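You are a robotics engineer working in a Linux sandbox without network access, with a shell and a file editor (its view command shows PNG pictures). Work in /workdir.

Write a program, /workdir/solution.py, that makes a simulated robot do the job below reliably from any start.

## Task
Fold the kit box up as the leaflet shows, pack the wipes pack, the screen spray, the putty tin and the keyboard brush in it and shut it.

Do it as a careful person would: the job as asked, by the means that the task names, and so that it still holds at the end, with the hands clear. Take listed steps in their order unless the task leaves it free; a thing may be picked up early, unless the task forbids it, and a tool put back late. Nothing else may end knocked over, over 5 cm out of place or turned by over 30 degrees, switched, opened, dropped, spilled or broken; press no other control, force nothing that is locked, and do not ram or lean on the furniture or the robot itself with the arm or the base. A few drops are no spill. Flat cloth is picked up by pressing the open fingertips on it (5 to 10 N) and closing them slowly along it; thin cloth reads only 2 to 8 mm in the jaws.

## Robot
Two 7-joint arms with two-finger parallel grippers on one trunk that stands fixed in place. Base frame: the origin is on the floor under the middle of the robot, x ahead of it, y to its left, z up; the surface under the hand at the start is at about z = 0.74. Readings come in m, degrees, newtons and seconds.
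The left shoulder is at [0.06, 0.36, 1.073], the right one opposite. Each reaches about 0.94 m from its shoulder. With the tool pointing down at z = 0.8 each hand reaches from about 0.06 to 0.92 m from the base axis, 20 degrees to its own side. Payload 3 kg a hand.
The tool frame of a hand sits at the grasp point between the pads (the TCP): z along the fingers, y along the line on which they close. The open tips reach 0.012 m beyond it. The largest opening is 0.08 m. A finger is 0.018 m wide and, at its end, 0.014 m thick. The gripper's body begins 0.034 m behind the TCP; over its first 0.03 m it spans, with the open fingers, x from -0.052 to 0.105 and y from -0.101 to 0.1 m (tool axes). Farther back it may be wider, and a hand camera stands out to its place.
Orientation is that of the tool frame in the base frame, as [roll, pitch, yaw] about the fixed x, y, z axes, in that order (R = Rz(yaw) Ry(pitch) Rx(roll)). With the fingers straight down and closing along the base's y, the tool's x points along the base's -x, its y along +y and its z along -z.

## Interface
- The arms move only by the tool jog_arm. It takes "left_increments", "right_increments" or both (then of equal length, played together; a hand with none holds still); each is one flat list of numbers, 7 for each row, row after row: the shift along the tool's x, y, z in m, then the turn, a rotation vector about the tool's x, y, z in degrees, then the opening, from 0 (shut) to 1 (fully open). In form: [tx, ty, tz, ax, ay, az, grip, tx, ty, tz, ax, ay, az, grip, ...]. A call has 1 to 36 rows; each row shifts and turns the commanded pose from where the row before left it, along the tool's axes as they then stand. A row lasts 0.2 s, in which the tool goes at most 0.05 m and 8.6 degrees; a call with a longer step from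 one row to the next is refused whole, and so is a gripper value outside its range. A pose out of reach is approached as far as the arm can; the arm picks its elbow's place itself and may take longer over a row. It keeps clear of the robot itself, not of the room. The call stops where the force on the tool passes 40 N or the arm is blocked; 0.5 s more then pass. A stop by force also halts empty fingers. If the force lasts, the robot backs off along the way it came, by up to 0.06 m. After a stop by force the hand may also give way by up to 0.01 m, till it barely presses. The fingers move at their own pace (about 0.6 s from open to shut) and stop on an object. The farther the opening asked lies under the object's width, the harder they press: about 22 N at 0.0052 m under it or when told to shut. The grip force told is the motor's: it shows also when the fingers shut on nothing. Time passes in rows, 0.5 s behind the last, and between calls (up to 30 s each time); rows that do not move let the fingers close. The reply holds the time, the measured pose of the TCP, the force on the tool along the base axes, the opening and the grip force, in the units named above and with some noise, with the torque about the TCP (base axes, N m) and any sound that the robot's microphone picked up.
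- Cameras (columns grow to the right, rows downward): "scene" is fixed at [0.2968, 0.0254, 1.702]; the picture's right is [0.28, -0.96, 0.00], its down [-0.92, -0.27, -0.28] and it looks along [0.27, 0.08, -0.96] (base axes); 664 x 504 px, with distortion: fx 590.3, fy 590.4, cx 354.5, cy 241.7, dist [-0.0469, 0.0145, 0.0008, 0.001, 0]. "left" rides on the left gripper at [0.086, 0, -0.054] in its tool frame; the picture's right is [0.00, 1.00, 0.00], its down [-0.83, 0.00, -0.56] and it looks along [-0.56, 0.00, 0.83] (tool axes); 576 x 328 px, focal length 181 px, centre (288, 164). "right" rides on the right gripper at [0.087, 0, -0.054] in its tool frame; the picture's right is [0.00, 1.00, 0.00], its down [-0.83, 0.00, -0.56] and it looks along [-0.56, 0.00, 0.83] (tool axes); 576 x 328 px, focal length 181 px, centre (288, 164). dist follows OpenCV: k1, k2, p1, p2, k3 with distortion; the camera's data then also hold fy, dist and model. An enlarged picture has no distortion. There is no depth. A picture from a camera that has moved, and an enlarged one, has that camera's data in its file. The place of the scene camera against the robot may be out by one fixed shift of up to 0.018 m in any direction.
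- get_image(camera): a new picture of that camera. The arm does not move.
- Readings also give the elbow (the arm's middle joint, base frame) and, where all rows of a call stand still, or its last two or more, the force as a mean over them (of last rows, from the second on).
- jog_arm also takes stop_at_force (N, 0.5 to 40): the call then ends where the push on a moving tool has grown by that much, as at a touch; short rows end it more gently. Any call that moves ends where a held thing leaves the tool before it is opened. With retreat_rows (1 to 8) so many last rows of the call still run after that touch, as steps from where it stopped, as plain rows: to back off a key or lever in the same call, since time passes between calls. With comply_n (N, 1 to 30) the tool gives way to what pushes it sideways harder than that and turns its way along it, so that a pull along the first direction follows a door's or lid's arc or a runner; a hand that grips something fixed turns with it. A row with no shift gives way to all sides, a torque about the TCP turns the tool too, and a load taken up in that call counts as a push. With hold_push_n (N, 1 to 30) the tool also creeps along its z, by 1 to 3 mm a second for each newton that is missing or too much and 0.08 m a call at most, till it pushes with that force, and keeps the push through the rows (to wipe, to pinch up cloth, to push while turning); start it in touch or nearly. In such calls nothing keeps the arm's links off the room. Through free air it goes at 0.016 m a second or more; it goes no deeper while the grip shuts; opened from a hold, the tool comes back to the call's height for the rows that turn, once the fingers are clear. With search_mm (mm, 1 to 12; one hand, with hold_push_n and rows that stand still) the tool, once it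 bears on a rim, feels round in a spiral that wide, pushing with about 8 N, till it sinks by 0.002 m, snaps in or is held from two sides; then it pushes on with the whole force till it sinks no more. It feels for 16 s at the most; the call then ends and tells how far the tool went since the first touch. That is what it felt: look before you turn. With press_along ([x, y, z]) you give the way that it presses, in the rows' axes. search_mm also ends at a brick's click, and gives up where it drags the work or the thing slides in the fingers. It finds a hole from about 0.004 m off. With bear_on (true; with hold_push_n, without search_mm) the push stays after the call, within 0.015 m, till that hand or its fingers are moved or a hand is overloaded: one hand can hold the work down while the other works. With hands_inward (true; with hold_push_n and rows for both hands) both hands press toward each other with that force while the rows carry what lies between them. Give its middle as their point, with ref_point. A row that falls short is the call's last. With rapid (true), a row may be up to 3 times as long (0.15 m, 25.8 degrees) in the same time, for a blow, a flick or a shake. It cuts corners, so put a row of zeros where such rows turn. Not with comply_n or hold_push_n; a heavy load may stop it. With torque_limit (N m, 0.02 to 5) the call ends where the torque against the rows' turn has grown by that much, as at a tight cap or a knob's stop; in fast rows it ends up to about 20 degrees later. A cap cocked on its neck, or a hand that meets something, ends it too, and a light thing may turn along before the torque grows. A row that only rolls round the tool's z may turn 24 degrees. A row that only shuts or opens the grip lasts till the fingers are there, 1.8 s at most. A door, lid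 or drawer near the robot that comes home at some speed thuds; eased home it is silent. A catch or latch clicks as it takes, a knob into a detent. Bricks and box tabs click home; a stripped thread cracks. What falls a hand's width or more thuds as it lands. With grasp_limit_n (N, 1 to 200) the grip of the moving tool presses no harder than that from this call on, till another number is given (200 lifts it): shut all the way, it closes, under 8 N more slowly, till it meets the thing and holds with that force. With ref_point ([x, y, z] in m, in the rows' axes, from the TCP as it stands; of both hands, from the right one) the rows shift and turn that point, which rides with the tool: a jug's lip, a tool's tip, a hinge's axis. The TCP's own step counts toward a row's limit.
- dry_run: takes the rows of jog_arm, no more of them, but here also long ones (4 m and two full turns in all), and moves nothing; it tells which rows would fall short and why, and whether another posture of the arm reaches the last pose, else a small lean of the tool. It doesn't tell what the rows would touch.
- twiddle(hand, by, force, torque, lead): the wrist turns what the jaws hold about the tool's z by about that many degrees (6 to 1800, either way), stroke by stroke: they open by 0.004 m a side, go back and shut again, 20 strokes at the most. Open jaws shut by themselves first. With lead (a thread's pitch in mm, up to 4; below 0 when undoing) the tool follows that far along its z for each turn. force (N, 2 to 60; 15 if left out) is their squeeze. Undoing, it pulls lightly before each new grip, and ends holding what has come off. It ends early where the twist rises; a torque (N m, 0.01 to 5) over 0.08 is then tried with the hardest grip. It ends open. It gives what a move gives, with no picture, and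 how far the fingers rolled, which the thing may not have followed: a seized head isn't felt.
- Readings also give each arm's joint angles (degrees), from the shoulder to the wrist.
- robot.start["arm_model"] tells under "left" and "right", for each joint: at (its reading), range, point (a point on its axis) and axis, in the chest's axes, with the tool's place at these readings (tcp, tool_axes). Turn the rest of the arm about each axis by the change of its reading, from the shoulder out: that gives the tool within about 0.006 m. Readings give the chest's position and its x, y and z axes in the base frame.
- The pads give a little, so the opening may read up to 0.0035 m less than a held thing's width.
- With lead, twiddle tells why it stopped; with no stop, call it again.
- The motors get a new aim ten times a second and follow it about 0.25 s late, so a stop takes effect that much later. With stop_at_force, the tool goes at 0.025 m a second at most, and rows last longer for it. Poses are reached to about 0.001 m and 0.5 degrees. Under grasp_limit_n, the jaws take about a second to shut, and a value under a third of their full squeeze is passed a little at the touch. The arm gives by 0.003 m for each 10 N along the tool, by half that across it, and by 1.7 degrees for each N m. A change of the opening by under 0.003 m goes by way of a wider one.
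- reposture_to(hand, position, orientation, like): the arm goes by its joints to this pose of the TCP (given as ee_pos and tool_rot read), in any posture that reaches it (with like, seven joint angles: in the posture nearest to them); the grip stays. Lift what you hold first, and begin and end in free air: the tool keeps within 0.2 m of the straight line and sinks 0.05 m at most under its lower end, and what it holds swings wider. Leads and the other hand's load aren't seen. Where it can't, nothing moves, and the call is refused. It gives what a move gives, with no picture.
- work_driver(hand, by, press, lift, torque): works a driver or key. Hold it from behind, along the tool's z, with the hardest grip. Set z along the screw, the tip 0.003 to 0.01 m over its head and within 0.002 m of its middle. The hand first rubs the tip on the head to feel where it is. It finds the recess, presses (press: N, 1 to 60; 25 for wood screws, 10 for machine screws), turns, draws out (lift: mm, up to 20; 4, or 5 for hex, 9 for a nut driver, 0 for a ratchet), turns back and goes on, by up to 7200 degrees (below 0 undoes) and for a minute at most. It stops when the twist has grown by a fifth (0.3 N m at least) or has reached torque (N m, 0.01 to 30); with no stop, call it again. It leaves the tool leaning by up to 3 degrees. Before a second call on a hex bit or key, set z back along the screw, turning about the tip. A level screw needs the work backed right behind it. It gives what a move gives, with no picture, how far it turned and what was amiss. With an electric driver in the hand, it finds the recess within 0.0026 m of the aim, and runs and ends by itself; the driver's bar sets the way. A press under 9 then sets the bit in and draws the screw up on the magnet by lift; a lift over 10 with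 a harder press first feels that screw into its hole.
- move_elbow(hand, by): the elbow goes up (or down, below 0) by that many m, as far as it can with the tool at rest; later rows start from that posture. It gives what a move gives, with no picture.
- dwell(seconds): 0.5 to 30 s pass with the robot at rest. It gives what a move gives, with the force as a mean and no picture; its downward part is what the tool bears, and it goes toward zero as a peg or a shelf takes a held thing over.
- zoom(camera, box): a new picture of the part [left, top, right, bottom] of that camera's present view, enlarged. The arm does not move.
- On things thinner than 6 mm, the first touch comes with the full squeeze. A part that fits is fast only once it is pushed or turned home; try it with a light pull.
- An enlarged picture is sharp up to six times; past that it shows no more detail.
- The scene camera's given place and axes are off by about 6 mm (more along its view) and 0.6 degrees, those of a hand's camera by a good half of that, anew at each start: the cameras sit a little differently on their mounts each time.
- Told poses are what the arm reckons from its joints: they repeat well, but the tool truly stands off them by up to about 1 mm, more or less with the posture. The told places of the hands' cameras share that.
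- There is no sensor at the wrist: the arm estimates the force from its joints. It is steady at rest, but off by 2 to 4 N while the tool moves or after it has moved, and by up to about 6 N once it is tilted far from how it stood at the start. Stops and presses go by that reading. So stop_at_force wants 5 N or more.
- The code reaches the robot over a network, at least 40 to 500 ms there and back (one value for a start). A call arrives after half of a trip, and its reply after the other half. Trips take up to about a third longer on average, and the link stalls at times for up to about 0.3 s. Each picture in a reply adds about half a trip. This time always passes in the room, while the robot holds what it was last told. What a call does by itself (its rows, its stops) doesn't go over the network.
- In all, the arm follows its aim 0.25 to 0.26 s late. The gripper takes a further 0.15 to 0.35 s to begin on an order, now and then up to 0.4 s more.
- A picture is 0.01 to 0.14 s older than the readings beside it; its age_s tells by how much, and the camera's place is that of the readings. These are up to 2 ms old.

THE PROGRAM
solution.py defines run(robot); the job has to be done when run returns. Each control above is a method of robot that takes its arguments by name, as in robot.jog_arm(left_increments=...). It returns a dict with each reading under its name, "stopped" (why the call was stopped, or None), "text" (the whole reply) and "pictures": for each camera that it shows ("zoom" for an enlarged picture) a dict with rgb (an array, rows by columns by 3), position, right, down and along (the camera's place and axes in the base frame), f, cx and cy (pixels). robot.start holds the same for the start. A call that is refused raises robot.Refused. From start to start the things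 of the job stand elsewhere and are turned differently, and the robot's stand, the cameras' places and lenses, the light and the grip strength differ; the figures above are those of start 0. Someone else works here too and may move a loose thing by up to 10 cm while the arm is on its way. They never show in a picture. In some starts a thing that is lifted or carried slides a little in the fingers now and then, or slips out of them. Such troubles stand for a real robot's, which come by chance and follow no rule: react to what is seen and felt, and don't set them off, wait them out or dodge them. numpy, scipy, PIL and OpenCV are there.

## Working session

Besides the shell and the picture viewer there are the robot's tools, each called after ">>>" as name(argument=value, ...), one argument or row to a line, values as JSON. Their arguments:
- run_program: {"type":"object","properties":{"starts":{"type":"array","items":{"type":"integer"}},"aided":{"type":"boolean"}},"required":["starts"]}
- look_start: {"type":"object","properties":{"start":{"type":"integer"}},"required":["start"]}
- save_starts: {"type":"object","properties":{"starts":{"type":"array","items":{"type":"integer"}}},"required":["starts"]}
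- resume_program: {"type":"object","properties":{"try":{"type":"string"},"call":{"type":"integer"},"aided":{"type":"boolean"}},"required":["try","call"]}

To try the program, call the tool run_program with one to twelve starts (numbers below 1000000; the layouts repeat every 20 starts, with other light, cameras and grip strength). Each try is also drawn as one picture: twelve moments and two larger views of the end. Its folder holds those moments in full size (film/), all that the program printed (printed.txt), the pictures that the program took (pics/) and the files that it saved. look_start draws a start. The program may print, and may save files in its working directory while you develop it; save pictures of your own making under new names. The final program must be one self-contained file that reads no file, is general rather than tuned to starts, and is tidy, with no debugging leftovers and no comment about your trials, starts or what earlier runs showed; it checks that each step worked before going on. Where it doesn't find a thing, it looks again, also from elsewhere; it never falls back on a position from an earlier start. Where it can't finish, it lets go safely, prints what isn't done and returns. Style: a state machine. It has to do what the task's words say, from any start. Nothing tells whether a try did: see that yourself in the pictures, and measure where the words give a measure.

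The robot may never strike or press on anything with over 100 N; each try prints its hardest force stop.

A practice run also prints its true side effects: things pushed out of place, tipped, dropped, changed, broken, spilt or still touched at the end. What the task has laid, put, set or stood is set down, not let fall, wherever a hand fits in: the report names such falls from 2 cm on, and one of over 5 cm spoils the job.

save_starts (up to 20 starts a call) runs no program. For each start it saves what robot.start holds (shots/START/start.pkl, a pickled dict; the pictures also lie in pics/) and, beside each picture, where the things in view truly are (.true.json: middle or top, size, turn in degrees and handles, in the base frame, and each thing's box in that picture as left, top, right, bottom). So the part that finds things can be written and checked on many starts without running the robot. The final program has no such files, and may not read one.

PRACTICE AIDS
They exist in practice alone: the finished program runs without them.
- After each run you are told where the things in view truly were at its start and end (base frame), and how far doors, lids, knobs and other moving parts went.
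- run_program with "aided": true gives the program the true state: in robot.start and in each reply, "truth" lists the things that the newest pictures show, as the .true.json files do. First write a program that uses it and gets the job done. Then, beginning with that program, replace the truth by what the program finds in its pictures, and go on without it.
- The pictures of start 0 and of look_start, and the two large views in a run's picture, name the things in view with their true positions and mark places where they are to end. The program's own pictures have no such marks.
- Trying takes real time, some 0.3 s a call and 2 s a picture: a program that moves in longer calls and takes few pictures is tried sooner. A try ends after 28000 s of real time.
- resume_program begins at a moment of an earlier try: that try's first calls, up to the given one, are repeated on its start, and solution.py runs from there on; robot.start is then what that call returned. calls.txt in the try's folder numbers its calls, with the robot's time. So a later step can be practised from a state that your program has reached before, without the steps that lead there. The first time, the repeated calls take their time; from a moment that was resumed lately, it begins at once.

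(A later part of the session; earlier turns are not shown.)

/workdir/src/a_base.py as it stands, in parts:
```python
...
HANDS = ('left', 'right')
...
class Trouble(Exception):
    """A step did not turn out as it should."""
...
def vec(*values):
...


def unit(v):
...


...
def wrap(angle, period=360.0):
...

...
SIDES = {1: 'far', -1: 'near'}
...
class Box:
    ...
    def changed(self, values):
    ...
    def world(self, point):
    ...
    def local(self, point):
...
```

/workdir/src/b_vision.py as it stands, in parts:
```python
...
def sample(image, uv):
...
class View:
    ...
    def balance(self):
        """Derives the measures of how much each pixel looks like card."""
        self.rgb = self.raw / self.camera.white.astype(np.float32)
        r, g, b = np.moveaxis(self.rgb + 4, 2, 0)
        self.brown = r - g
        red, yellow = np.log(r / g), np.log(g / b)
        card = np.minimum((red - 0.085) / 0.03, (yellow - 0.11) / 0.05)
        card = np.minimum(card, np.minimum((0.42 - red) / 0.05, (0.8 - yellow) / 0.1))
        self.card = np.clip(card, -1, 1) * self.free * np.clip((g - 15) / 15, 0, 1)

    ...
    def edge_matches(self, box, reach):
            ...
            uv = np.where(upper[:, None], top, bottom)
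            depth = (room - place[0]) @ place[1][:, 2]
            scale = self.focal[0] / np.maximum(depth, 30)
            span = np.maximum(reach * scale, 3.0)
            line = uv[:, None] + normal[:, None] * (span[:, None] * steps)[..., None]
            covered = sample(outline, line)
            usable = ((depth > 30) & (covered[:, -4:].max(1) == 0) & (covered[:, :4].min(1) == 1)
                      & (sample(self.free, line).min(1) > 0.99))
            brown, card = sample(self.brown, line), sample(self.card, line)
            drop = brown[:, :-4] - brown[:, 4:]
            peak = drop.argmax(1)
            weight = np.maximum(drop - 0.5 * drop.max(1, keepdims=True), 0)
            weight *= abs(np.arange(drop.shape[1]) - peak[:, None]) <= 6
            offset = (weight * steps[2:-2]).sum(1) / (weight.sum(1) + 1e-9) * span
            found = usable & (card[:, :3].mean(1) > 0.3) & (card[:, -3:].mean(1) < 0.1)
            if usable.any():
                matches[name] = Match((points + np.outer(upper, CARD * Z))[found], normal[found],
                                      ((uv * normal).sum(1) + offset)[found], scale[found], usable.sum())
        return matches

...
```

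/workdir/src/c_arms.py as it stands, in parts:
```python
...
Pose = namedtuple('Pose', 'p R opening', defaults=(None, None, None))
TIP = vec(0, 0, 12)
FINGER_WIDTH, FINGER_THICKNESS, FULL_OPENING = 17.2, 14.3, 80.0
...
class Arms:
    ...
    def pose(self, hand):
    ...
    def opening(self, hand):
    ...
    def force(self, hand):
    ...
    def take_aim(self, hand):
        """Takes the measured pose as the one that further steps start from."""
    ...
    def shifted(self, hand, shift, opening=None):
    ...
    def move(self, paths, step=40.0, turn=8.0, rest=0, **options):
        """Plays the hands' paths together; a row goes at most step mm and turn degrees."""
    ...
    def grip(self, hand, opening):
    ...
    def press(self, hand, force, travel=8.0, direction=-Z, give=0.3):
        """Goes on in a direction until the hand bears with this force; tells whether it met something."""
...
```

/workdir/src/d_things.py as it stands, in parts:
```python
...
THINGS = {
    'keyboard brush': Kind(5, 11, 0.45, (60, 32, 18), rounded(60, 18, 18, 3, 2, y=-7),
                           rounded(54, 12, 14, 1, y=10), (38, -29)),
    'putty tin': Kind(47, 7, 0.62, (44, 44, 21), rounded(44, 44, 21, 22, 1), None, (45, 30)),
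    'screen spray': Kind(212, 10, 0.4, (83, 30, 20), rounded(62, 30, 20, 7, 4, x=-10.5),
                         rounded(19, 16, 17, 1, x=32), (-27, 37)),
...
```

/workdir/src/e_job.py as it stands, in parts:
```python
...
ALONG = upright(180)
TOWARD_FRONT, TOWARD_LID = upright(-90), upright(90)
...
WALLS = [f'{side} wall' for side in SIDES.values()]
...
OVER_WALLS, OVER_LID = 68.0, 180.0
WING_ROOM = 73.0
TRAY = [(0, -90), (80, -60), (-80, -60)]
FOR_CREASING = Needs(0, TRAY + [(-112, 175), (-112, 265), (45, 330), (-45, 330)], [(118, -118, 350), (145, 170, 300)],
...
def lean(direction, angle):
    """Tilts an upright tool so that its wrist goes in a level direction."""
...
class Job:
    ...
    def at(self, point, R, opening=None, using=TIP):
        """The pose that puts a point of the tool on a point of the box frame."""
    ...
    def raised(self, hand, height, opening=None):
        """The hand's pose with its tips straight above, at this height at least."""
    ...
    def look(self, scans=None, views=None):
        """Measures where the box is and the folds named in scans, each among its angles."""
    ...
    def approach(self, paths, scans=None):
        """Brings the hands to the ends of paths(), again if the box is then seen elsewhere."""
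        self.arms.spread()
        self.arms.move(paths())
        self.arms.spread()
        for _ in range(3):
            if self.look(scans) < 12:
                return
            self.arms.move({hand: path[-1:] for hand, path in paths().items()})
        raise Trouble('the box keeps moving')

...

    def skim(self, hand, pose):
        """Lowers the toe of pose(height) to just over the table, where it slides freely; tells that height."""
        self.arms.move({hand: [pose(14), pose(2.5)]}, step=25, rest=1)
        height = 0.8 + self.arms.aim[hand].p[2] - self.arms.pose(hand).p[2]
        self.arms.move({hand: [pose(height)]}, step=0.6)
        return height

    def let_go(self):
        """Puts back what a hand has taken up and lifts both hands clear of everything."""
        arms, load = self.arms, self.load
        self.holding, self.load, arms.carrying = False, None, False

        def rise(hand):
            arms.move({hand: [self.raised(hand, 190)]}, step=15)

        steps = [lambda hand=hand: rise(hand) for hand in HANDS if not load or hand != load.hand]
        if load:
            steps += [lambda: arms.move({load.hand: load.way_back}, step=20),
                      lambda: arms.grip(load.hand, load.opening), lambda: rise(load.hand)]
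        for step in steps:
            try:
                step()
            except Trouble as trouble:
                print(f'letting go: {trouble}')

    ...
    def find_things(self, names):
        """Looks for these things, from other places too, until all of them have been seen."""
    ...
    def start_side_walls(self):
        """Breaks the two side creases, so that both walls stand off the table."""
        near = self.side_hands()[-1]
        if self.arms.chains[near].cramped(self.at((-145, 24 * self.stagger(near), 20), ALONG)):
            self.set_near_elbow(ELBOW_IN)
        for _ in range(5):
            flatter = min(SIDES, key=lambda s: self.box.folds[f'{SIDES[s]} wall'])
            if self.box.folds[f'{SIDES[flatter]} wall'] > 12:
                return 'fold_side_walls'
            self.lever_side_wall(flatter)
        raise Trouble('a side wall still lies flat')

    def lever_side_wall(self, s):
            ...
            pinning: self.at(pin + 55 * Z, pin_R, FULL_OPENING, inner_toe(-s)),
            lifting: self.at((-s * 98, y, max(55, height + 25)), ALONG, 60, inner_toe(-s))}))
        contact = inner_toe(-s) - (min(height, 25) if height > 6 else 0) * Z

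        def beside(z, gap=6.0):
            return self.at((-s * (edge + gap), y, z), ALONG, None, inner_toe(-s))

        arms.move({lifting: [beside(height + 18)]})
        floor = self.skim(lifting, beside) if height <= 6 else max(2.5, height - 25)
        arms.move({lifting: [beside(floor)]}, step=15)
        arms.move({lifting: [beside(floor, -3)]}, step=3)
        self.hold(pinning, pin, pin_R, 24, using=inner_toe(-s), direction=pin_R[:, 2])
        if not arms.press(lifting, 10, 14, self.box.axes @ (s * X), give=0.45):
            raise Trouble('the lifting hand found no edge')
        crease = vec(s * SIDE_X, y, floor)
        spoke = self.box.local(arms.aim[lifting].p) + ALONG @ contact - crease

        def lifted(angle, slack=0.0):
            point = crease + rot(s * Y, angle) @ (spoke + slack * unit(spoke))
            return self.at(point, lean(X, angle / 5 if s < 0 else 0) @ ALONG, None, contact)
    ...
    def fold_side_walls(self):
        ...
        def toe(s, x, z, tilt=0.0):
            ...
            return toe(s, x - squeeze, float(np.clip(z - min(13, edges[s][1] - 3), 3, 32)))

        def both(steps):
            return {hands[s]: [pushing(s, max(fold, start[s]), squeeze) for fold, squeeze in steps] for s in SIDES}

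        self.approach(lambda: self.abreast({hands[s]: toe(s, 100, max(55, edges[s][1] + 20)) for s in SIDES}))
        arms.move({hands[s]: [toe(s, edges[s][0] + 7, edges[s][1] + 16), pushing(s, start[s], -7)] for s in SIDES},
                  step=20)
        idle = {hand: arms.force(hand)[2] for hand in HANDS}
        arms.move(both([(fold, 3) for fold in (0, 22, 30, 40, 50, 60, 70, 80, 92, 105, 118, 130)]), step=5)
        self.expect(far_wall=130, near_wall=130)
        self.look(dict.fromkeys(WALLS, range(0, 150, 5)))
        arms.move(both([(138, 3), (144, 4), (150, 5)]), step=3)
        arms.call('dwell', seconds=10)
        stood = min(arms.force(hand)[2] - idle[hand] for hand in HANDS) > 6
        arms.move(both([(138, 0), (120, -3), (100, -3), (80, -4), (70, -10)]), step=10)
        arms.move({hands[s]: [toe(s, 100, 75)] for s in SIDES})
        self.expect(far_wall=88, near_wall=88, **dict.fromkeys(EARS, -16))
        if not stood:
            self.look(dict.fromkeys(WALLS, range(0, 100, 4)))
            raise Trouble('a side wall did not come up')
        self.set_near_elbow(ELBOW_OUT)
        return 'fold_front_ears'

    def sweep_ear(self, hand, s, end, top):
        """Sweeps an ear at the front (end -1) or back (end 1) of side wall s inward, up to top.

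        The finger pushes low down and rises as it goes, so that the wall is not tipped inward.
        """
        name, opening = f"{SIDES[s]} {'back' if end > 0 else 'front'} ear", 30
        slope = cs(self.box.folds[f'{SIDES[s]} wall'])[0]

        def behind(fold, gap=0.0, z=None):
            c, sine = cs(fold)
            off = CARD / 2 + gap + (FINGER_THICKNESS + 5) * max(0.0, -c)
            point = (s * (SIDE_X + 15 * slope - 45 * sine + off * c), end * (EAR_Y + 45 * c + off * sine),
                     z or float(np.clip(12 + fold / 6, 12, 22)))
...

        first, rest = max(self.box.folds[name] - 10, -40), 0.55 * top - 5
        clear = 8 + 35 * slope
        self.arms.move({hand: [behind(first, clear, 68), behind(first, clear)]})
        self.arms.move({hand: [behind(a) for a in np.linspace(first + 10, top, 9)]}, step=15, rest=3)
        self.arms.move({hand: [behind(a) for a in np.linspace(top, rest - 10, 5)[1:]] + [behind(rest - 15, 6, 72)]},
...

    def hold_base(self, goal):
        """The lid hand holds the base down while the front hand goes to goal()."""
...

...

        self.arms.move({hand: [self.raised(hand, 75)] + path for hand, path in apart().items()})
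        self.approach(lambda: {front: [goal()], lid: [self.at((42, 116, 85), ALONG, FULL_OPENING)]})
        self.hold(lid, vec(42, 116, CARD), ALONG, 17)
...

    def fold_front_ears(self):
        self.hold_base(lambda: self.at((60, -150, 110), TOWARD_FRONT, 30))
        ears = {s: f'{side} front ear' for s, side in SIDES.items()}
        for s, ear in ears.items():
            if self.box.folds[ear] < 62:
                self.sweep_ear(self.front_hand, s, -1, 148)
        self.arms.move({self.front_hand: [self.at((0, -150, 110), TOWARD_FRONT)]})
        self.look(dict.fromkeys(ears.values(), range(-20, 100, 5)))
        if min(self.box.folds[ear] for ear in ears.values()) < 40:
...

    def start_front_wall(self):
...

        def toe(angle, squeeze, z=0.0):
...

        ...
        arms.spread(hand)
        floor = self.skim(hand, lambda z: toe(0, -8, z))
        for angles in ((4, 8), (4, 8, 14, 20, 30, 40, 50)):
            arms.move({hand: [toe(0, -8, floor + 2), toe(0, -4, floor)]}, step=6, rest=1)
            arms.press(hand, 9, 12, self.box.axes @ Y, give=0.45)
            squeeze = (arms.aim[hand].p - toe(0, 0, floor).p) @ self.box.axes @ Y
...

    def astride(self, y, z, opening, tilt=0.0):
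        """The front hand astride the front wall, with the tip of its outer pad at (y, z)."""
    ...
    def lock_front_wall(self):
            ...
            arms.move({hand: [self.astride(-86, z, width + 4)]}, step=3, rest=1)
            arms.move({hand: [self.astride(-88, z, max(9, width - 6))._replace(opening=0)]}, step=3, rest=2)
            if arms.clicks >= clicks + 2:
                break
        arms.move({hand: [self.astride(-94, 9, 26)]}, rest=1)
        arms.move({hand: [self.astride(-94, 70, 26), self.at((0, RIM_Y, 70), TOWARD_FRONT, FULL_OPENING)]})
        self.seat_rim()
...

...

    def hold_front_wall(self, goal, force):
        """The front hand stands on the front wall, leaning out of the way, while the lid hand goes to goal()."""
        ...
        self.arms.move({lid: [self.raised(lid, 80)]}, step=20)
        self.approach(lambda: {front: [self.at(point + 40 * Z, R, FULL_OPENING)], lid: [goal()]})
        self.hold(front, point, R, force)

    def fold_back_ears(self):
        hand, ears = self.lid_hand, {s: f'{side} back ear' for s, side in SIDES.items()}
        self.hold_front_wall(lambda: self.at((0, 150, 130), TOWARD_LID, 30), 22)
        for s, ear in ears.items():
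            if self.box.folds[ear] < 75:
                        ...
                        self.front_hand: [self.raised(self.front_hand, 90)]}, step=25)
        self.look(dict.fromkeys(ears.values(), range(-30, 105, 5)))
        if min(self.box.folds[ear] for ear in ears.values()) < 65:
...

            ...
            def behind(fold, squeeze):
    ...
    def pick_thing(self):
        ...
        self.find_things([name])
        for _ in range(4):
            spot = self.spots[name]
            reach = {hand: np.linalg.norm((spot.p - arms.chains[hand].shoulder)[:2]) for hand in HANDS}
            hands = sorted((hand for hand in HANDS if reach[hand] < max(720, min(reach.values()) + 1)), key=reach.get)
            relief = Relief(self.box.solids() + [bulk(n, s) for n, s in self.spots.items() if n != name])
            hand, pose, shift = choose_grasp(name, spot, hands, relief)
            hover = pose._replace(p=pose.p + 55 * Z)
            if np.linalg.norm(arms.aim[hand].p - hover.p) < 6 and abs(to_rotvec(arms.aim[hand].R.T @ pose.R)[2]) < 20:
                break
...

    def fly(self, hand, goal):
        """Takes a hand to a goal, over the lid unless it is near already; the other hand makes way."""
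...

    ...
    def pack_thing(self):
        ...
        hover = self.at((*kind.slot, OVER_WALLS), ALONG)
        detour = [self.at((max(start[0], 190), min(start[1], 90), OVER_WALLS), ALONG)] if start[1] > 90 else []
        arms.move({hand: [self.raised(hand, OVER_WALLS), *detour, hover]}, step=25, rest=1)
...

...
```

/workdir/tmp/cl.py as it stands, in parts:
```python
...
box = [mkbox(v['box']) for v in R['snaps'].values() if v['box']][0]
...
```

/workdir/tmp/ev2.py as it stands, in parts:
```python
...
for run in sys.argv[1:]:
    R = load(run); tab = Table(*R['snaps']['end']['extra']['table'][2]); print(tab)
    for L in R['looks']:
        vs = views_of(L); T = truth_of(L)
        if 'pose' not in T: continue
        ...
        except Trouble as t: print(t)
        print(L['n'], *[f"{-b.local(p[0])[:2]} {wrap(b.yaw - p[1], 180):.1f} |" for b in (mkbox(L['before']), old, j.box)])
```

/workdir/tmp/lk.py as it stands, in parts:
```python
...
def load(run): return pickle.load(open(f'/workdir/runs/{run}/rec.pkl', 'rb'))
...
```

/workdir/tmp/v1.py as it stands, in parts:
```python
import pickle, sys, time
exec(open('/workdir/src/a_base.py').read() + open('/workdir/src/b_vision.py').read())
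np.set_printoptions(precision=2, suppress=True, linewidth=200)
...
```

```bash
cd /workdir && python3 - <<'E'
p='src/e_job.py'; s=open(p).read()
def rep(a,b,n=1):
    global s
    assert s.count(a)>=1,a
    s=s.replace(a,b)
rep("        idle = {hand: arms.force(hand)[2] for hand in HANDS}\n","")
rep("        stood = min(arms.force(hand)[2] - idle[hand] for hand in HANDS) > 6\n","")
rep('''        if not stood:
            self.look(dict.fromkeys(WALLS, range(0, 100, 4)))
''','''        self.look(dict.fromkeys(WALLS, range(0, 100, 4)))
        if min(self.box.folds[wall] for wall in WALLS) < 72:
''')
# skim
a=s.index("    def skim(self"); b=s.index("    def let_go(self")
s=s[:a]+'''    def skim(self, hand, pose):
        """Slides the toe of pose(height, gap) up to an edge, as low as it goes freely; tells that height."""
        arms = self.arms
        for clearance in (0.9, 1.5, 2.1):
            arms.move({hand: [pose(14, 7), pose(2.5, 7)]}, step=25, rest=1)
            height = clearance + arms.aim[hand].p[2] - arms.pose(hand).p[2]
            try:
                arms.move({hand: [pose(height, 7)]}, step=0.6)
                arms.move({hand: [pose(height, -3)]}, step=2.5, rest=1)
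                return height
            except Trouble:
                arms.take_aim(hand)
        raise Trouble('the fingertips drag on the table')

'''+s[b:]
rep('''        floor = self.skim(lifting, beside) if height <= 6 else max(2.5, height - 25)
        arms.move({lifting: [beside(floor)]}, step=15)
        arms.move({lifting: [beside(floor, -3)]}, step=3)
''','''        if height <= 6:
            floor = self.skim(lifting, beside)
        else:
            floor = max(2.5, height - 25)
            arms.move({lifting: [beside(floor)]}, step=15)
            arms.move({lifting: [beside(floor, -3)]}, step=3)
''')
rep('''        floor = self.skim(hand, lambda z: toe(0, -8, z))
        for angles in ((4, 8), (4, 8, 14, 20, 30, 40, 50)):
            arms.move({hand: [toe(0, -8, floor + 2), toe(0, -4, floor)]}, step=6, rest=1)
''','''        for angles in ((4, 8), (4, 8, 14, 20, 30, 40, 50)):
            floor = self.skim(hand, lambda z, gap: toe(0, -2 - gap, z))
''')
rep('''            arms.move({hand: [self.astride(-88, z, max(9, width - 6))._replace(opening=0)]}, step=3, rest=2)
''','''            arms.move({hand: [self.astride(-88, z, max(9, width - 6))._replace(opening=0)]}, step=3, rest=2)
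            if arms.opening(hand) < 11:
                arms.grip(hand, arms.opening(hand) + 0.5)
                arms.press(hand, 24, 5)
''')
rep("detour = [self.at((max(start[0], 190), min(start[1], 90), OVER_WALLS), ALONG)] if start[1] > 90 else []","detour = [self.at((200, 90, OVER_WALLS), ALONG)] if start[1] > 90 else []")
rep('''            hands = sorted((hand for hand in HANDS if reach[hand] < max(720, min(reach.values()) + 1)), key=reach.get)
''','''            hands = sorted((hand for hand in HANDS if reach[hand] < max(720, min(reach.values()) + 1)), key=reach.get)
            if reach[hands[0]] > ARM_REACH:
                self.draw_nearer(hands[0], name)
                continue
''')
rep("        for _ in range(4):\n            spot = self.spots[name]","        for _ in range(5):\n            spot = self.spots[name]")
rep('''    def fly(self, hand, goal):''','''    def draw_nearer(self, hand, name):
        """Sets the leaning fingertips on a thing that lies too far to be grasped and slides it closer."""
        arms, kind, spot = self.arms, THINGS[name], self.spots[name]
        top = spot.p + spot.R @ vec(*kind.body.mean(0)[:2], kind.size[2])
        way = (arms.chains[hand].shoulder - top) * (1, 1, 0)
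        excess = np.linalg.norm(way) - ARM_REACH
        R = lean(unit(way), min(25.0, 3 + excess / 3.5)) @ ALONG
        self.fly(hand, Pose(top - R @ TIP + 25 * Z, R, 0))
        arms.move({hand: [arms.shifted(hand, -20 * Z)]}, step=10, rest=1)
        if arms.press(hand, 6):
            arms.move({hand: [arms.shifted(hand, (excess + 30) * unit(way))]}, step=8, rest=1)
        arms.move({hand: [self.raised(hand, 90)]}, step=20)
        arms.move({hand: [Pose(R=ALONG, opening=FULL_OPENING)]})
        self.find_things([name])

    def fly(self, hand, goal):''')
rep("WING_ROOM = 73.0","WING_ROOM = 73.0\nARM_REACH = 770.0")
open(p,'w').write(s)
E
grep -v things runs/081_start12/log.txt | cut -c1-200 | head -24; python3 tmp/cl.py 081_start12 56 79 | sed 's/tilt=0//' | cut -c1-190
```

```text
== survey #0-15 t=22 gap 68('bar', 'bar') fmax 3 sw[39, 33]
  look #20 sh0.75/197 at 459,203,-19 err[ 1.2 -0.7] 0.5 
  look #36 sh0.69/147 at 464,202,-19 err[ 2.2 -0.4] 0.7 fw=12/13 nw=2/1
  look #39 sh0.78/208 at 463,196,-19 err[2.6 5.3] 0.6 fw=12/13 nw=-2/1
  look #53 sh0.74/189 at 460,196,-19 err[1.4 6.2] 0.5 fw=17/18 nw=13/13
== start_side_walls #15-53 t=86 gap 12('j6', 'cam') fmax 25 sw[-34, 45]
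  look #56 sh0.77/203 at 462,201,-19 err[1.6 0.4] 0.6 fw=17/18 nw=12/13
  look #60 sh0.61/144 at 484,209,-19 err[  1.1 -12.3] 1.3 fw=136/142 ffe=0/-10 fbe=0/-10 nw=80/110
== fold_side_walls #53-66 t=123 gap 32('block', 'cam') fmax 20 sw[49, 42]
  look #71 sh0.74/192 at 496,204,-19 err[1.8 1.5] 0.8 fw=94/92 ffe=2/-28 fbe=-29/-29 nw=87 nfe=-10/-9 nbe=-16/-9
  look #74 sh0.76/211 at 496,204,-19 err[1.9 1.7] 0.9 fw=94/92 ffe=1/-28 fbe=-29/-29 nw=87 nfe=-11/-9 nbe=-16/-9
   ! 78 ['stopped in row 4 (left hand): the force on the tool passed its limit at 44 N (the readings are from after the stop); the commanded pose is now the measured one']
TROUBLE fold_front_ears a move ended early: stopped in row 4 (left hand): the force on the tool passed its limit at 44 N (the readings are from after the stop); the commanded pose is now the measured 
 at #78 t=138 F[84 -137 47][-2 -4 14]w30 D[44 116 16][-1 0 5]w80 ba=-1 fbe=-28 ffe=-20 fw=76 fw=1 li=1 nbe=-9 nw=1 box[ 0.4 -1.4  2. ] tilt0
== fold_front_ears #66-78 t=138 gap 83('bar', 'bar') fmax 19 sw[69, 51]
  look #84 sh0.76/214 at 497,203,-19 err[1.7 1.1] 0.8 fw=81/79 ffe=5/-22 fbe=-28/-28 nw=87 nfe=-10/-9 nbe=-16/-9
   ! 89 ['stopped in row 4 (left hand): the force on the tool passed its limit at 43 N (the readings are from after the stop); the commanded pose is now the measured one']
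TROUBLE fold_front_ears a move ended early: stopped in row 4 (left hand): the force on the tool passed its limit at 43 N (the readings are from after the stop); the commanded pose is now the measured 
 at #89 t=159 F[89 -134 51][-2 -2 7]w30 D[45 115 17][1 1 4]w80 ba=-2 fbe=-26 ffe=-22 fw=75 fw=1 li=1 nbe=-9 nw=1 box[ 0.2 -1.7  3. ] tilt0
== fold_front_ears #80-89 t=159 gap 57('bar', 'bar') fmax 17 sw[66, 51]
57 jog5 F[-143.4 -21.2 14.7][1 -0 0]w70 D[143.1 23.4 14.7][0 -0 0]w70 box=[-2 -0 1] fbe=1 flw=1 fro=1 fs=18 ns=13 
58 jog24 F[-65.8 -22.2 38.4][-6 -1 0]w70 D[72.1 22.6 40.2][8 1 5]w70 box=[17 -3 1] fbe=-8 ffe=-8 fs=141 ns=110 
61 jog14 F[-54.2 -21.4 33.2][-9 1 18]w70 D[59.2 22.8 36.7][8 2 18]w70 box=[11 -0 1] fbe=-23 ffe=-23 fs=148 nbe=-6 nfe=-6 ns=141 
62 dwe0 F[-52.5 -21.4 30.8][-4 0 9]w70 D[56.4 22.6 32.8][5 0 12]w70 box=[11 -0 1] fbe=-56 ffe=-55 fs=155 nbe=-22 nfe=-22 ns=146 
63 jog10 F[-116 -21.1 43.2][1 0 0]w70 D[116.1 23.4 43 ][-1 0 -0]w70 box=[12 -0 1] fbe=-29 ffe=-28 flw=1 fs=92 nbe=-9 nfe=-9 ns=87 
64 jog2 F[-109.2 -21.4 86.4][1 0 0]w70 D[109.3 23.9 85.9][-1 0 -2]w70
65 jog4 F[-108.4 -21.2 111.3][-0 1 0]w70 D[130.1 71.3 131.7][-1 0 0]w70
66 rep0 F[-69.9 -40.5 161.8][-1 -0 0]w70 D[129.9 71.2 131.2][-2 -1 -1]w70
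67 jog4 F[-28.5 -129.7 152.3][-1 0 0]w70 D[51.8 141.3 151.4][-2 -1 1]w70 box=[12 -0 1] fbe=-29 ffe=-28 flw=1 nbe=-9 nfe=-9 ns=87 
68 mov0 F[-28.2 -129.5 152.3][0 0 0]w70 D[52.5 141.1 151.1][0 0 -0]w70
69 jog12 F[60 -149.2 123 ][0 1 0]w30 D[41.7 117 96 ][-0 1 0]w80 box=[12 -0 1] fbe=-29 ffe=-28 flw=1 fs=92 nbe=-9 nfe=-9 
72 jog1 F[59.6 -149.4 122.5][0 0 -1]w30 D[42.2 116.6 96.7][-0 -1 1]w80 box=[-2 -1 1] fbe=-29 ffe=-28 flw=1 fs=92 nbe=-9 
75 jog5 F[59.9 -149.4 122.6][1 0 -1]w30 D[42.1 117.5 16 ][-2 0 2]w80 box=[-2 -2 1] fbe=-29 ffe=-28 flw=1 fs=92 nbe=-9 nlw=1 
76 jog4 F[59.8 -149.3 122.7][0 1 -1]w30 D[42.4 117.4 15.6][-3 3 13]w80
77 jog2 F[59.7 -149.3 122.8][1 1 -1]w30 D[42.5 117.3 15.5][-4 5 17]w80
78 jog4 F[84.4 -137.2 47.1][-2 -4 14]w30 D[44.1 116.3 16.1][-1 0 5]w80 bac=-1 box=[0 -1 2] fbe=-28 ffe=-20 flw=1 fs=76 lid=1 nbe=-9 nlw=1 
79 jog11 F[85.1 -133.2 197.7][-1 -1 -1]w30 D[43.9 116.2 15.6][-1 -1 4]w80 box=[-1 -1 2] fbe=-28 ffe=-22 flw=1 fs=79 nbe=-9 nlw=1 ns=86 
```

```bash
cd /workdir && python3 tmp/lk.py 081_start12 53 1.25 && cp tmp/a.png tmp/m0.png && python3 tmp/lk.py 081_start12 60 1.25 && python3 -c "
import cv2,numpy as np,pickle
cv2.imwrite('tmp/b.png',np.hstack([cv2.imread(f'tmp/{n}.png') for n in ('m0','a')]))
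for s in (0,1,3,5,12,17):
    R=pickle.load(open(f'runs/081_start{s}/rec.pkl','rb'))['snaps']['end']; print(s,np.round(R['extra']['table'][2]),{n[0]:np.round(c['mount'],1).tolist() for n,c in R['cameras'].items() if n!='scene'})"
```

```text
0 [ 346. -244.  360.] {'l': [-1.7, -0.5, -0.9, -0.2, 0.2, 0.1], 'r': [-2.1, 0.6, -7.9, -0.3, 0.1, -0.1]}
1 [ 394. -192.  412.] {'l': [1.5, -0.6, -3.6, -0.4, -0.2, 0.0], 'r': [4.4, 2.3, 0.1, 0.0, -0.0, 0.2]}
3 [ 246. -291.  313.] {'l': [0.6, -1.4, -0.9, 0.3, -0.1, -0.2], 'r': [-0.9, -0.9, -1.1, -0.1, 0.3, -0.5]}
5 [ 294. -290.  310.] {'l': [0.2, -2.0, -0.1, 0.2, 0.1, 0.3], 'r': [0.2, 3.8, 0.9, -0.3, -0.2, 0.5]}
12 [ 294. -244.  360.] {'l': [1.3, 0.8, 2.2, 0.1, 0.2, -0.6], 'r': [-1.1, 0.1, 2.5, -0.3, 0.1, 0.1]}
17 [ 346. -339.  261.] {'l': [-1.2, -0.9, -0.1, -0.2, -0.1, -0.1], 'r': [5.4, 1.1, -1.7, 0.4, 0.2, 0.0]}
```

View /workdir/tmp/b.png

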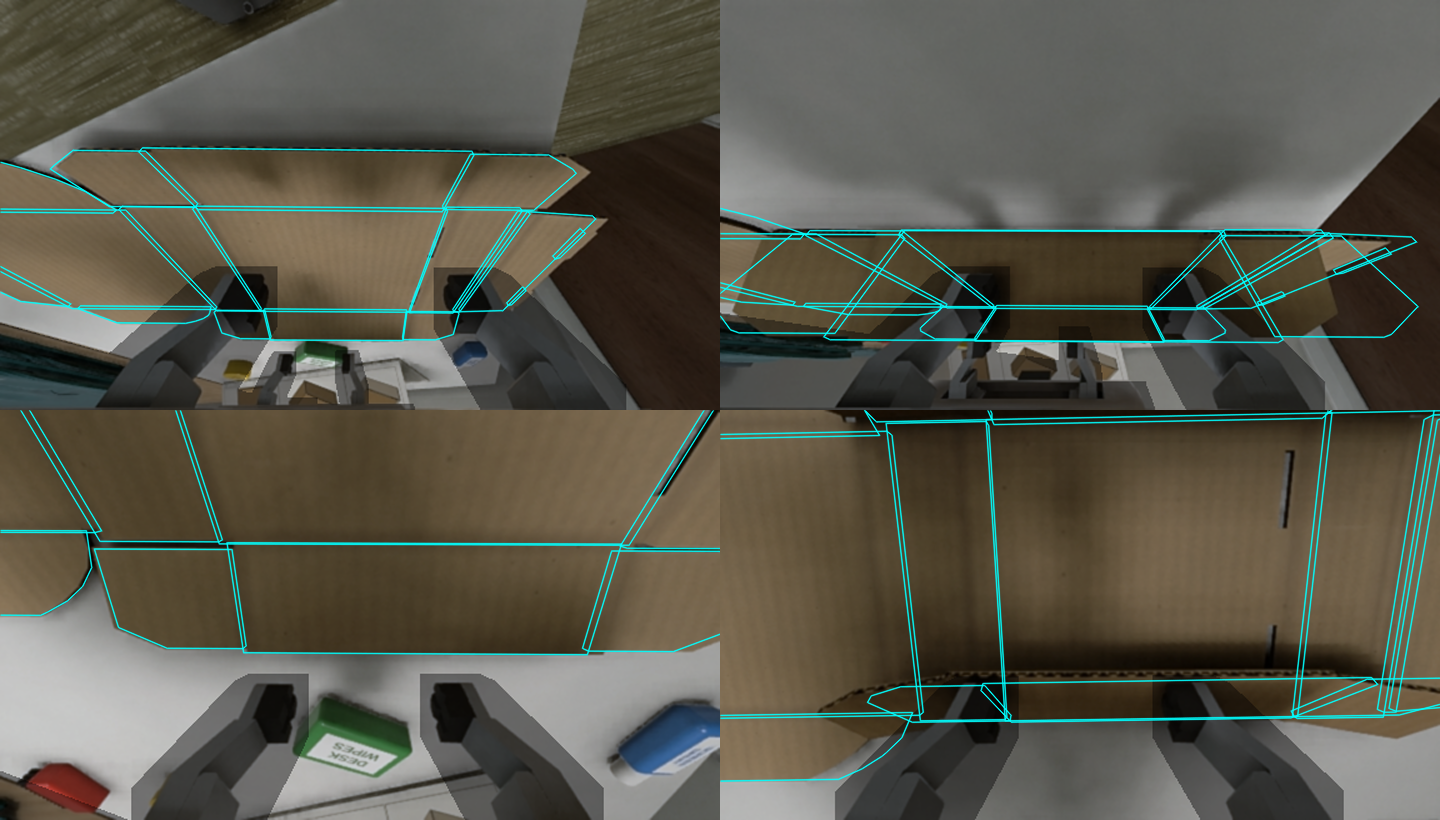

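```bash
cd /workdir && python3 - <<'E'
p='src/e_job.py'; s=open(p).read()
def rep(a,b,n=1):
    global s
    assert s.count(a)>=1,a
    s=s.replace(a,b)
rep('''        self.look(dict.fromkeys(WALLS, range(0, 150, 5)))
''','''        before = self.box
        self.look(dict.fromkeys(WALLS, range(0, 150, 5)))
        x, y, _ = before.world(before.local(self.box.origin) * X)
        self.box = before.changed({'x': x, 'y': y})
''')
rep('''        name, opening = f"{SIDES[s]} {'back' if end > 0 else 'front'} ear", 30
''','''        name = f"{SIDES[s]} {'back' if end > 0 else 'front'} ear"
''')
rep("def behind(fold, gap=0.0, z=None):","def behind(fold, gap=0.0, z=None, opening=30):")
rep('''        first, rest = max(self.box.folds[name] - 10, -40), 0.55 * top - 5
        clear = 8 + 35 * slope
        self.arms.move({hand: [behind(first, clear, 68), behind(first, clear)]})
''','''        fold, rest = self.box.folds[name], 0.55 * top - 5
        first, clear = fold - 10 if fold > 15 else float(np.clip(fold - 10, -42, -26)), 8 + 35 * max(slope, 0)
        self.arms.move({hand: [behind(first, clear, 68, 44), behind(first, clear, 55, 44)]})
        self.arms.move({hand: [behind(first, clear, None, 44)]}, step=15)
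''')
rep("def hold_base(self, goal):","def hold_base(self, goal, scans=None):")
rep("lid: [self.at((42, 116, 85), ALONG, FULL_OPENING)]})","lid: [self.at((42, 116, 85), ALONG, FULL_OPENING)]}, scans)")
rep('''        self.hold_base(lambda: self.at((60, -150, 110), TOWARD_FRONT, 30))
        ears = {s: f'{side} front ear' for s, side in SIDES.items()}
''','''        ears = {s: f'{side} front ear' for s, side in SIDES.items()}
        scans = dict.fromkeys(ears.values(), range(-45, 100, 5))
        self.hold_base(lambda: self.at((0, -150, 110), TOWARD_FRONT, 44), scans)
''')
rep("self.look(dict.fromkeys(ears.values(), range(-20, 100, 5)))","self.look(scans)")
rep("def hold_front_wall(self, goal, force):","def hold_front_wall(self, goal, force, scans=None):")
rep("R, FULL_OPENING)], lid: [goal()]})","R, FULL_OPENING)], lid: [goal()]}, scans)")
rep('''        self.hold_front_wall(lambda: self.at((0, 150, 130), TOWARD_LID, 30), 22)
''','''        scans = dict.fromkeys(ears.values(), range(-45, 105, 5))
        self.hold_front_wall(lambda: self.at((0, 150, 130), TOWARD_LID, 44), 22, scans)
''')
rep("self.look(dict.fromkeys(ears.values(), range(-30, 105, 5)))","self.look(scans)")
open(p,'w').write(s)
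p='src/b_vision.py'; s=open(p).read()
rep('''            brown, card = sample(self.brown, line), sample(self.card, line)
''','''            brown, card, green = (sample(image, line) for image in (self.brown, self.card, self.green))
            lit = green[:, :3].mean(1, keepdims=True)
            dark = green[:, -3:].max(1) < 0.55 * lit[:, 0]
            brown = np.where(dark[:, None], np.minimum(green, lit), brown)
''')
rep("(card[:, -3:].mean(1) < 0.1)","(dark | (card[:, -3:].mean(1) < 0.1))")
rep("        self.brown = r - g\n","        self.brown, self.green = r - g, g\n")
open(p,'w').write(s)
s=open('tmp/ev2.py').read()
s=s.replace("    for L in R['looks']:","    E = []\n    for L in R['looks']:").replace("        print(L['n'], *[f\"","        E.append([[*-b.local(p[0])[:2], wrap(b.yaw - p[1], 180)] for b in (old, j.box)])\n        if np.abs(E[-1]).max() > 3.2: print(L['n'], *[f\"").replace("; print(tab)","")+"    print(run, 'rms', np.sqrt(np.mean(np.square(E), 0)).ravel())\n"
open('tmp/ev2.py','w').write(s)
E
for s in 0 1 5 12 17; do python3 tmp/ev2.py 081_start$s > tmp/o$s.txt & done; wait; cat tmp/o{0,1,5,12,17}.txt; nproc
```

```text
081_start0 rms [0.6 0.8 0.3 0.6 0.9 0.3]
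213 [-2.3  0.3] 0.1 | [-3.2  0.1] -0.4 | [-3.2  0.1] -0.4 |
081_start1 rms [1.7 0.9 0.5 1.7 0.9 0.5]
081_start5 rms [0.9 0.7 0.3 0.9 0.7 0.3]
39 [ 2.2 -0.4] 0.7 | [2.6 5.3] 0.6 | [ 2.9 -1.7] 0.7 |
53 [3.6 4.9] 0.6 | [1.4 6.2] 0.5 | [ 1.6 -1.8] 0.6 |
60 [-16.7   2.5] 0.6 | [  1.1 -12.3] 1.3 | [1.1 4.6] 0.9 |
081_start12 rms [1.8 5.  0.8 1.9 2.  0.7]
081_start17 rms [0.6 0.9 0.3 0.7 0.9 0.3]
2
```

```bash
cd /workdir && ls && cat mk.sh && wc -l src/*.py && cat src/a_base.py
```

```text
__pycache__
dev
mk.sh
pics
runs
shots
solution.py
src
start0
tmp
#!/bin/bash
# mk.sh 'practice arguments' [extra file]
cd /workdir; cat src/*.py dev/rec.py $2 > solution.py; printf "\n\ndef run(robot):\n    practice(robot, $1)\n" >> solution.py; python3 -m py_compile solution.py && date
  167 src/a_base.py
  236 src/b_vision.py
  202 src/c_arms.py
  213 src/d_things.py
  839 src/e_job.py
 1657 total
"""Folds the kit box, packs the wipes, spray, putty and brush into it and shuts it.

Lengths are in mm and angles in degrees. In the box frame the origin lies on the table under the
middle of the base, y runs toward the lid, x away from the robot and z up.
"""
import math
import re
from collections import namedtuple

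import cv2
import numpy as np
from scipy.optimize import least_squares
from scipy.spatial.transform import Rotation

HANDS = ('left', 'right')
TABLE = 740.0
X, Y, Z = np.eye(3)


class Trouble(Exception):
    """A step did not turn out as it should."""


# ---------------------------------------------------------------------------------- geometry

def vec(*values):
    return np.array(values, float)


def unit(v):
    return np.asarray(v, float) / np.linalg.norm(v)


def cs(angle):
    return math.cos(math.radians(angle)), math.sin(math.radians(angle))


def wrap(angle, period=360.0):
    return (angle + period / 2) % period - period / 2


def rot(axis, angle):
    x, y, z = unit(axis)
    c, s = cs(angle)
    cross = np.array([[0, -z, y], [z, 0, -x], [-y, x, 0]])
    return np.eye(3) + s * cross + (1 - c) * cross @ cross


def from_rotvec(v):
    return Rotation.from_rotvec(v, degrees=True).as_matrix()


def to_rotvec(R):
    return Rotation.from_matrix(R).as_rotvec(degrees=True)


def upright(heading):
    """Tool axes with the fingers straight down and the camera toward the heading."""
    return rot(Z, heading) @ np.diag([1.0, -1.0, -1.0])


# ------------------------------------------------------------------------------- the blank

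CARD = 3.0
SIDE_X, SIDE_LEN, EAR_Y = 78.8, 49.5, 80.7
FRONT_Y, FRONT_LEN, ROLL_LEN = -84.0, 49.2, 102.0
BACK_Y, BACK_LEN, LID_LEN = 84.0, 49.0, 158.0
WING_X, WING_LEN = 74.5, 40.0
FLAP_Y, FLAP_LEN = 291.0, 40.0
SIDES = {1: 'far', -1: 'near'}

Panel = namedtuple('Panel', 'parent crease outward outline')


def blank_panels():
    """The panels of the flat blank, parents first."""
    def panel(parent, crease, outward, outline):
        return Panel(parent, vec(*crease, CARD / 2), vec(*outward, 0), np.array(outline, float))

    def both_halves(half):
        return half + [(-x, y) for x, y in reversed(half)]

    panels = {
        'base': panel(None, (0, 0), (0, 1), both_halves([(SIDE_X, FRONT_Y), (SIDE_X, BACK_Y)])),
        'front': panel('base', (0, FRONT_Y), (0, -1), both_halves([(80, FRONT_Y), (80, -133.2)])),
        'rim': panel('front', (0, -133.2), (0, -1), both_halves([(77, -133.2), (77, -139.9)])),
        'inner': panel('rim', (0, -139.9), (0, -1), both_halves([(76.5, -139.9), (73, -187)])),
        'back': panel('base', (0, BACK_Y), (0, 1), both_halves([(78, BACK_Y), (78, 133)])),
        'lid': panel('back', (0, 133), (0, 1), both_halves([(WING_X, 133), (WING_X, FLAP_Y)])),
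        'flap': panel('lid', (0, FLAP_Y), (0, 1), both_halves([(69.5, FLAP_Y), (58, 331)])),
    }
    for s, side in SIDES.items():
        def half(points):
            return [(s * x, y) for x, y in points]

        wall = f'{side} wall'
        panels[wall] = panel('base', (s * SIDE_X, 0), (s, 0), half(
            [(SIDE_X, -EAR_Y), (128.3, -EAR_Y), (128.3, EAR_Y), (SIDE_X, EAR_Y)]))
        panels[f'{side} front ear'] = panel(wall, (0, -EAR_Y), (0, -1), half(
            [(81.5, -EAR_Y), (126.4, -EAR_Y), (126.4, -120), (116.5, -140), (81.5, -140)]))
        panels[f'{side} back ear'] = panel(wall, (0, EAR_Y), (0, 1), half(
            [(81.5, EAR_Y), (126.2, EAR_Y), (126.2, 116.5), (116, 136.5), (81.5, 136.5)]))
        panels[f'{side} wing'] = panel('lid', (s * WING_X, 0), (s, 0), half(
            [(WING_X, 139.3), (90.5, 147.5), (100, 158), (108, 171), (114.7, 186), (114.7, 269.5), (WING_X, 284.5)]))
        panels[f'{side} tab'] = panel('inner', (0, -187), (0, -1), half(
            [(26, -187), (60, -187), (58, -190), (28, -190)]))
    return panels


PANELS = blank_panels()


class Box:
    """Where the box is believed to be and how far each crease is folded."""

    def __init__(self, x, y, yaw, hand=1, folds=None):
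        self.x, self.y, self.yaw, self.hand = x, y, yaw, hand
        self.folds = dict(folds or dict.fromkeys(PANELS, 0.0))
        self.origin = vec(x, y, TABLE)
        self.axes = rot(Z, yaw) @ np.diag([1.0, hand, 1.0])

    def value(self, name):
        return self.folds[name] if name in PANELS else getattr(self, name)

    def changed(self, values):
        place = [values.get(name, getattr(self, name)) for name in ('x', 'y', 'yaw')]
        return Box(*place, self.hand, {name: values.get(name, a) for name, a in self.folds.items()})

    def world(self, point):
        return self.origin + np.asarray(point, float) @ self.axes.T

    def local(self, point):
        return (np.asarray(point, float) - self.origin) @ self.axes

    def placements(self):
        """For each panel the turn and shift that take it from the flat blank into the room."""
        placed = {'base': (self.axes, self.origin)}
        for name, panel in PANELS.items():
            if panel.parent:
                R, p = placed[panel.parent]
                fold = rot((panel.outward[1], -panel.outward[0], 0), self.folds[name])
                placed[name] = (R @ fold, p + R @ (panel.crease - fold @ panel.crease))
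        return placed

    def solids(self, names=PANELS):
        """The corners of each panel in the room."""
        placed = self.placements()
        return [SLABS[name] @ placed[name][0].T + placed[name][1] for name in names]


def prism(outline, height):
    return np.array([(x, y, z) for z in (0, height) for x, y in outline], float)


def rim_samples(outline, spacing=5.0):
    """Points along an outline, each with the direction of its edge."""
    points, directions = [], []
    for a, b in zip(outline, np.roll(outline, -1, axis=0)):
        count = int(np.linalg.norm(b - a) / spacing)
        for i in range(count):
            points.append(vec(*(a + (b - a) * (i + 0.5) / count), 0))
            directions.append(vec(*unit(b - a), 0))
    return np.array(points), np.array(directions)


SLABS = {name: prism(panel.outline, CARD) for name, panel in PANELS.items()}
RIMS = {name: rim_samples(panel.outline) for name, panel in PANELS.items()}
```

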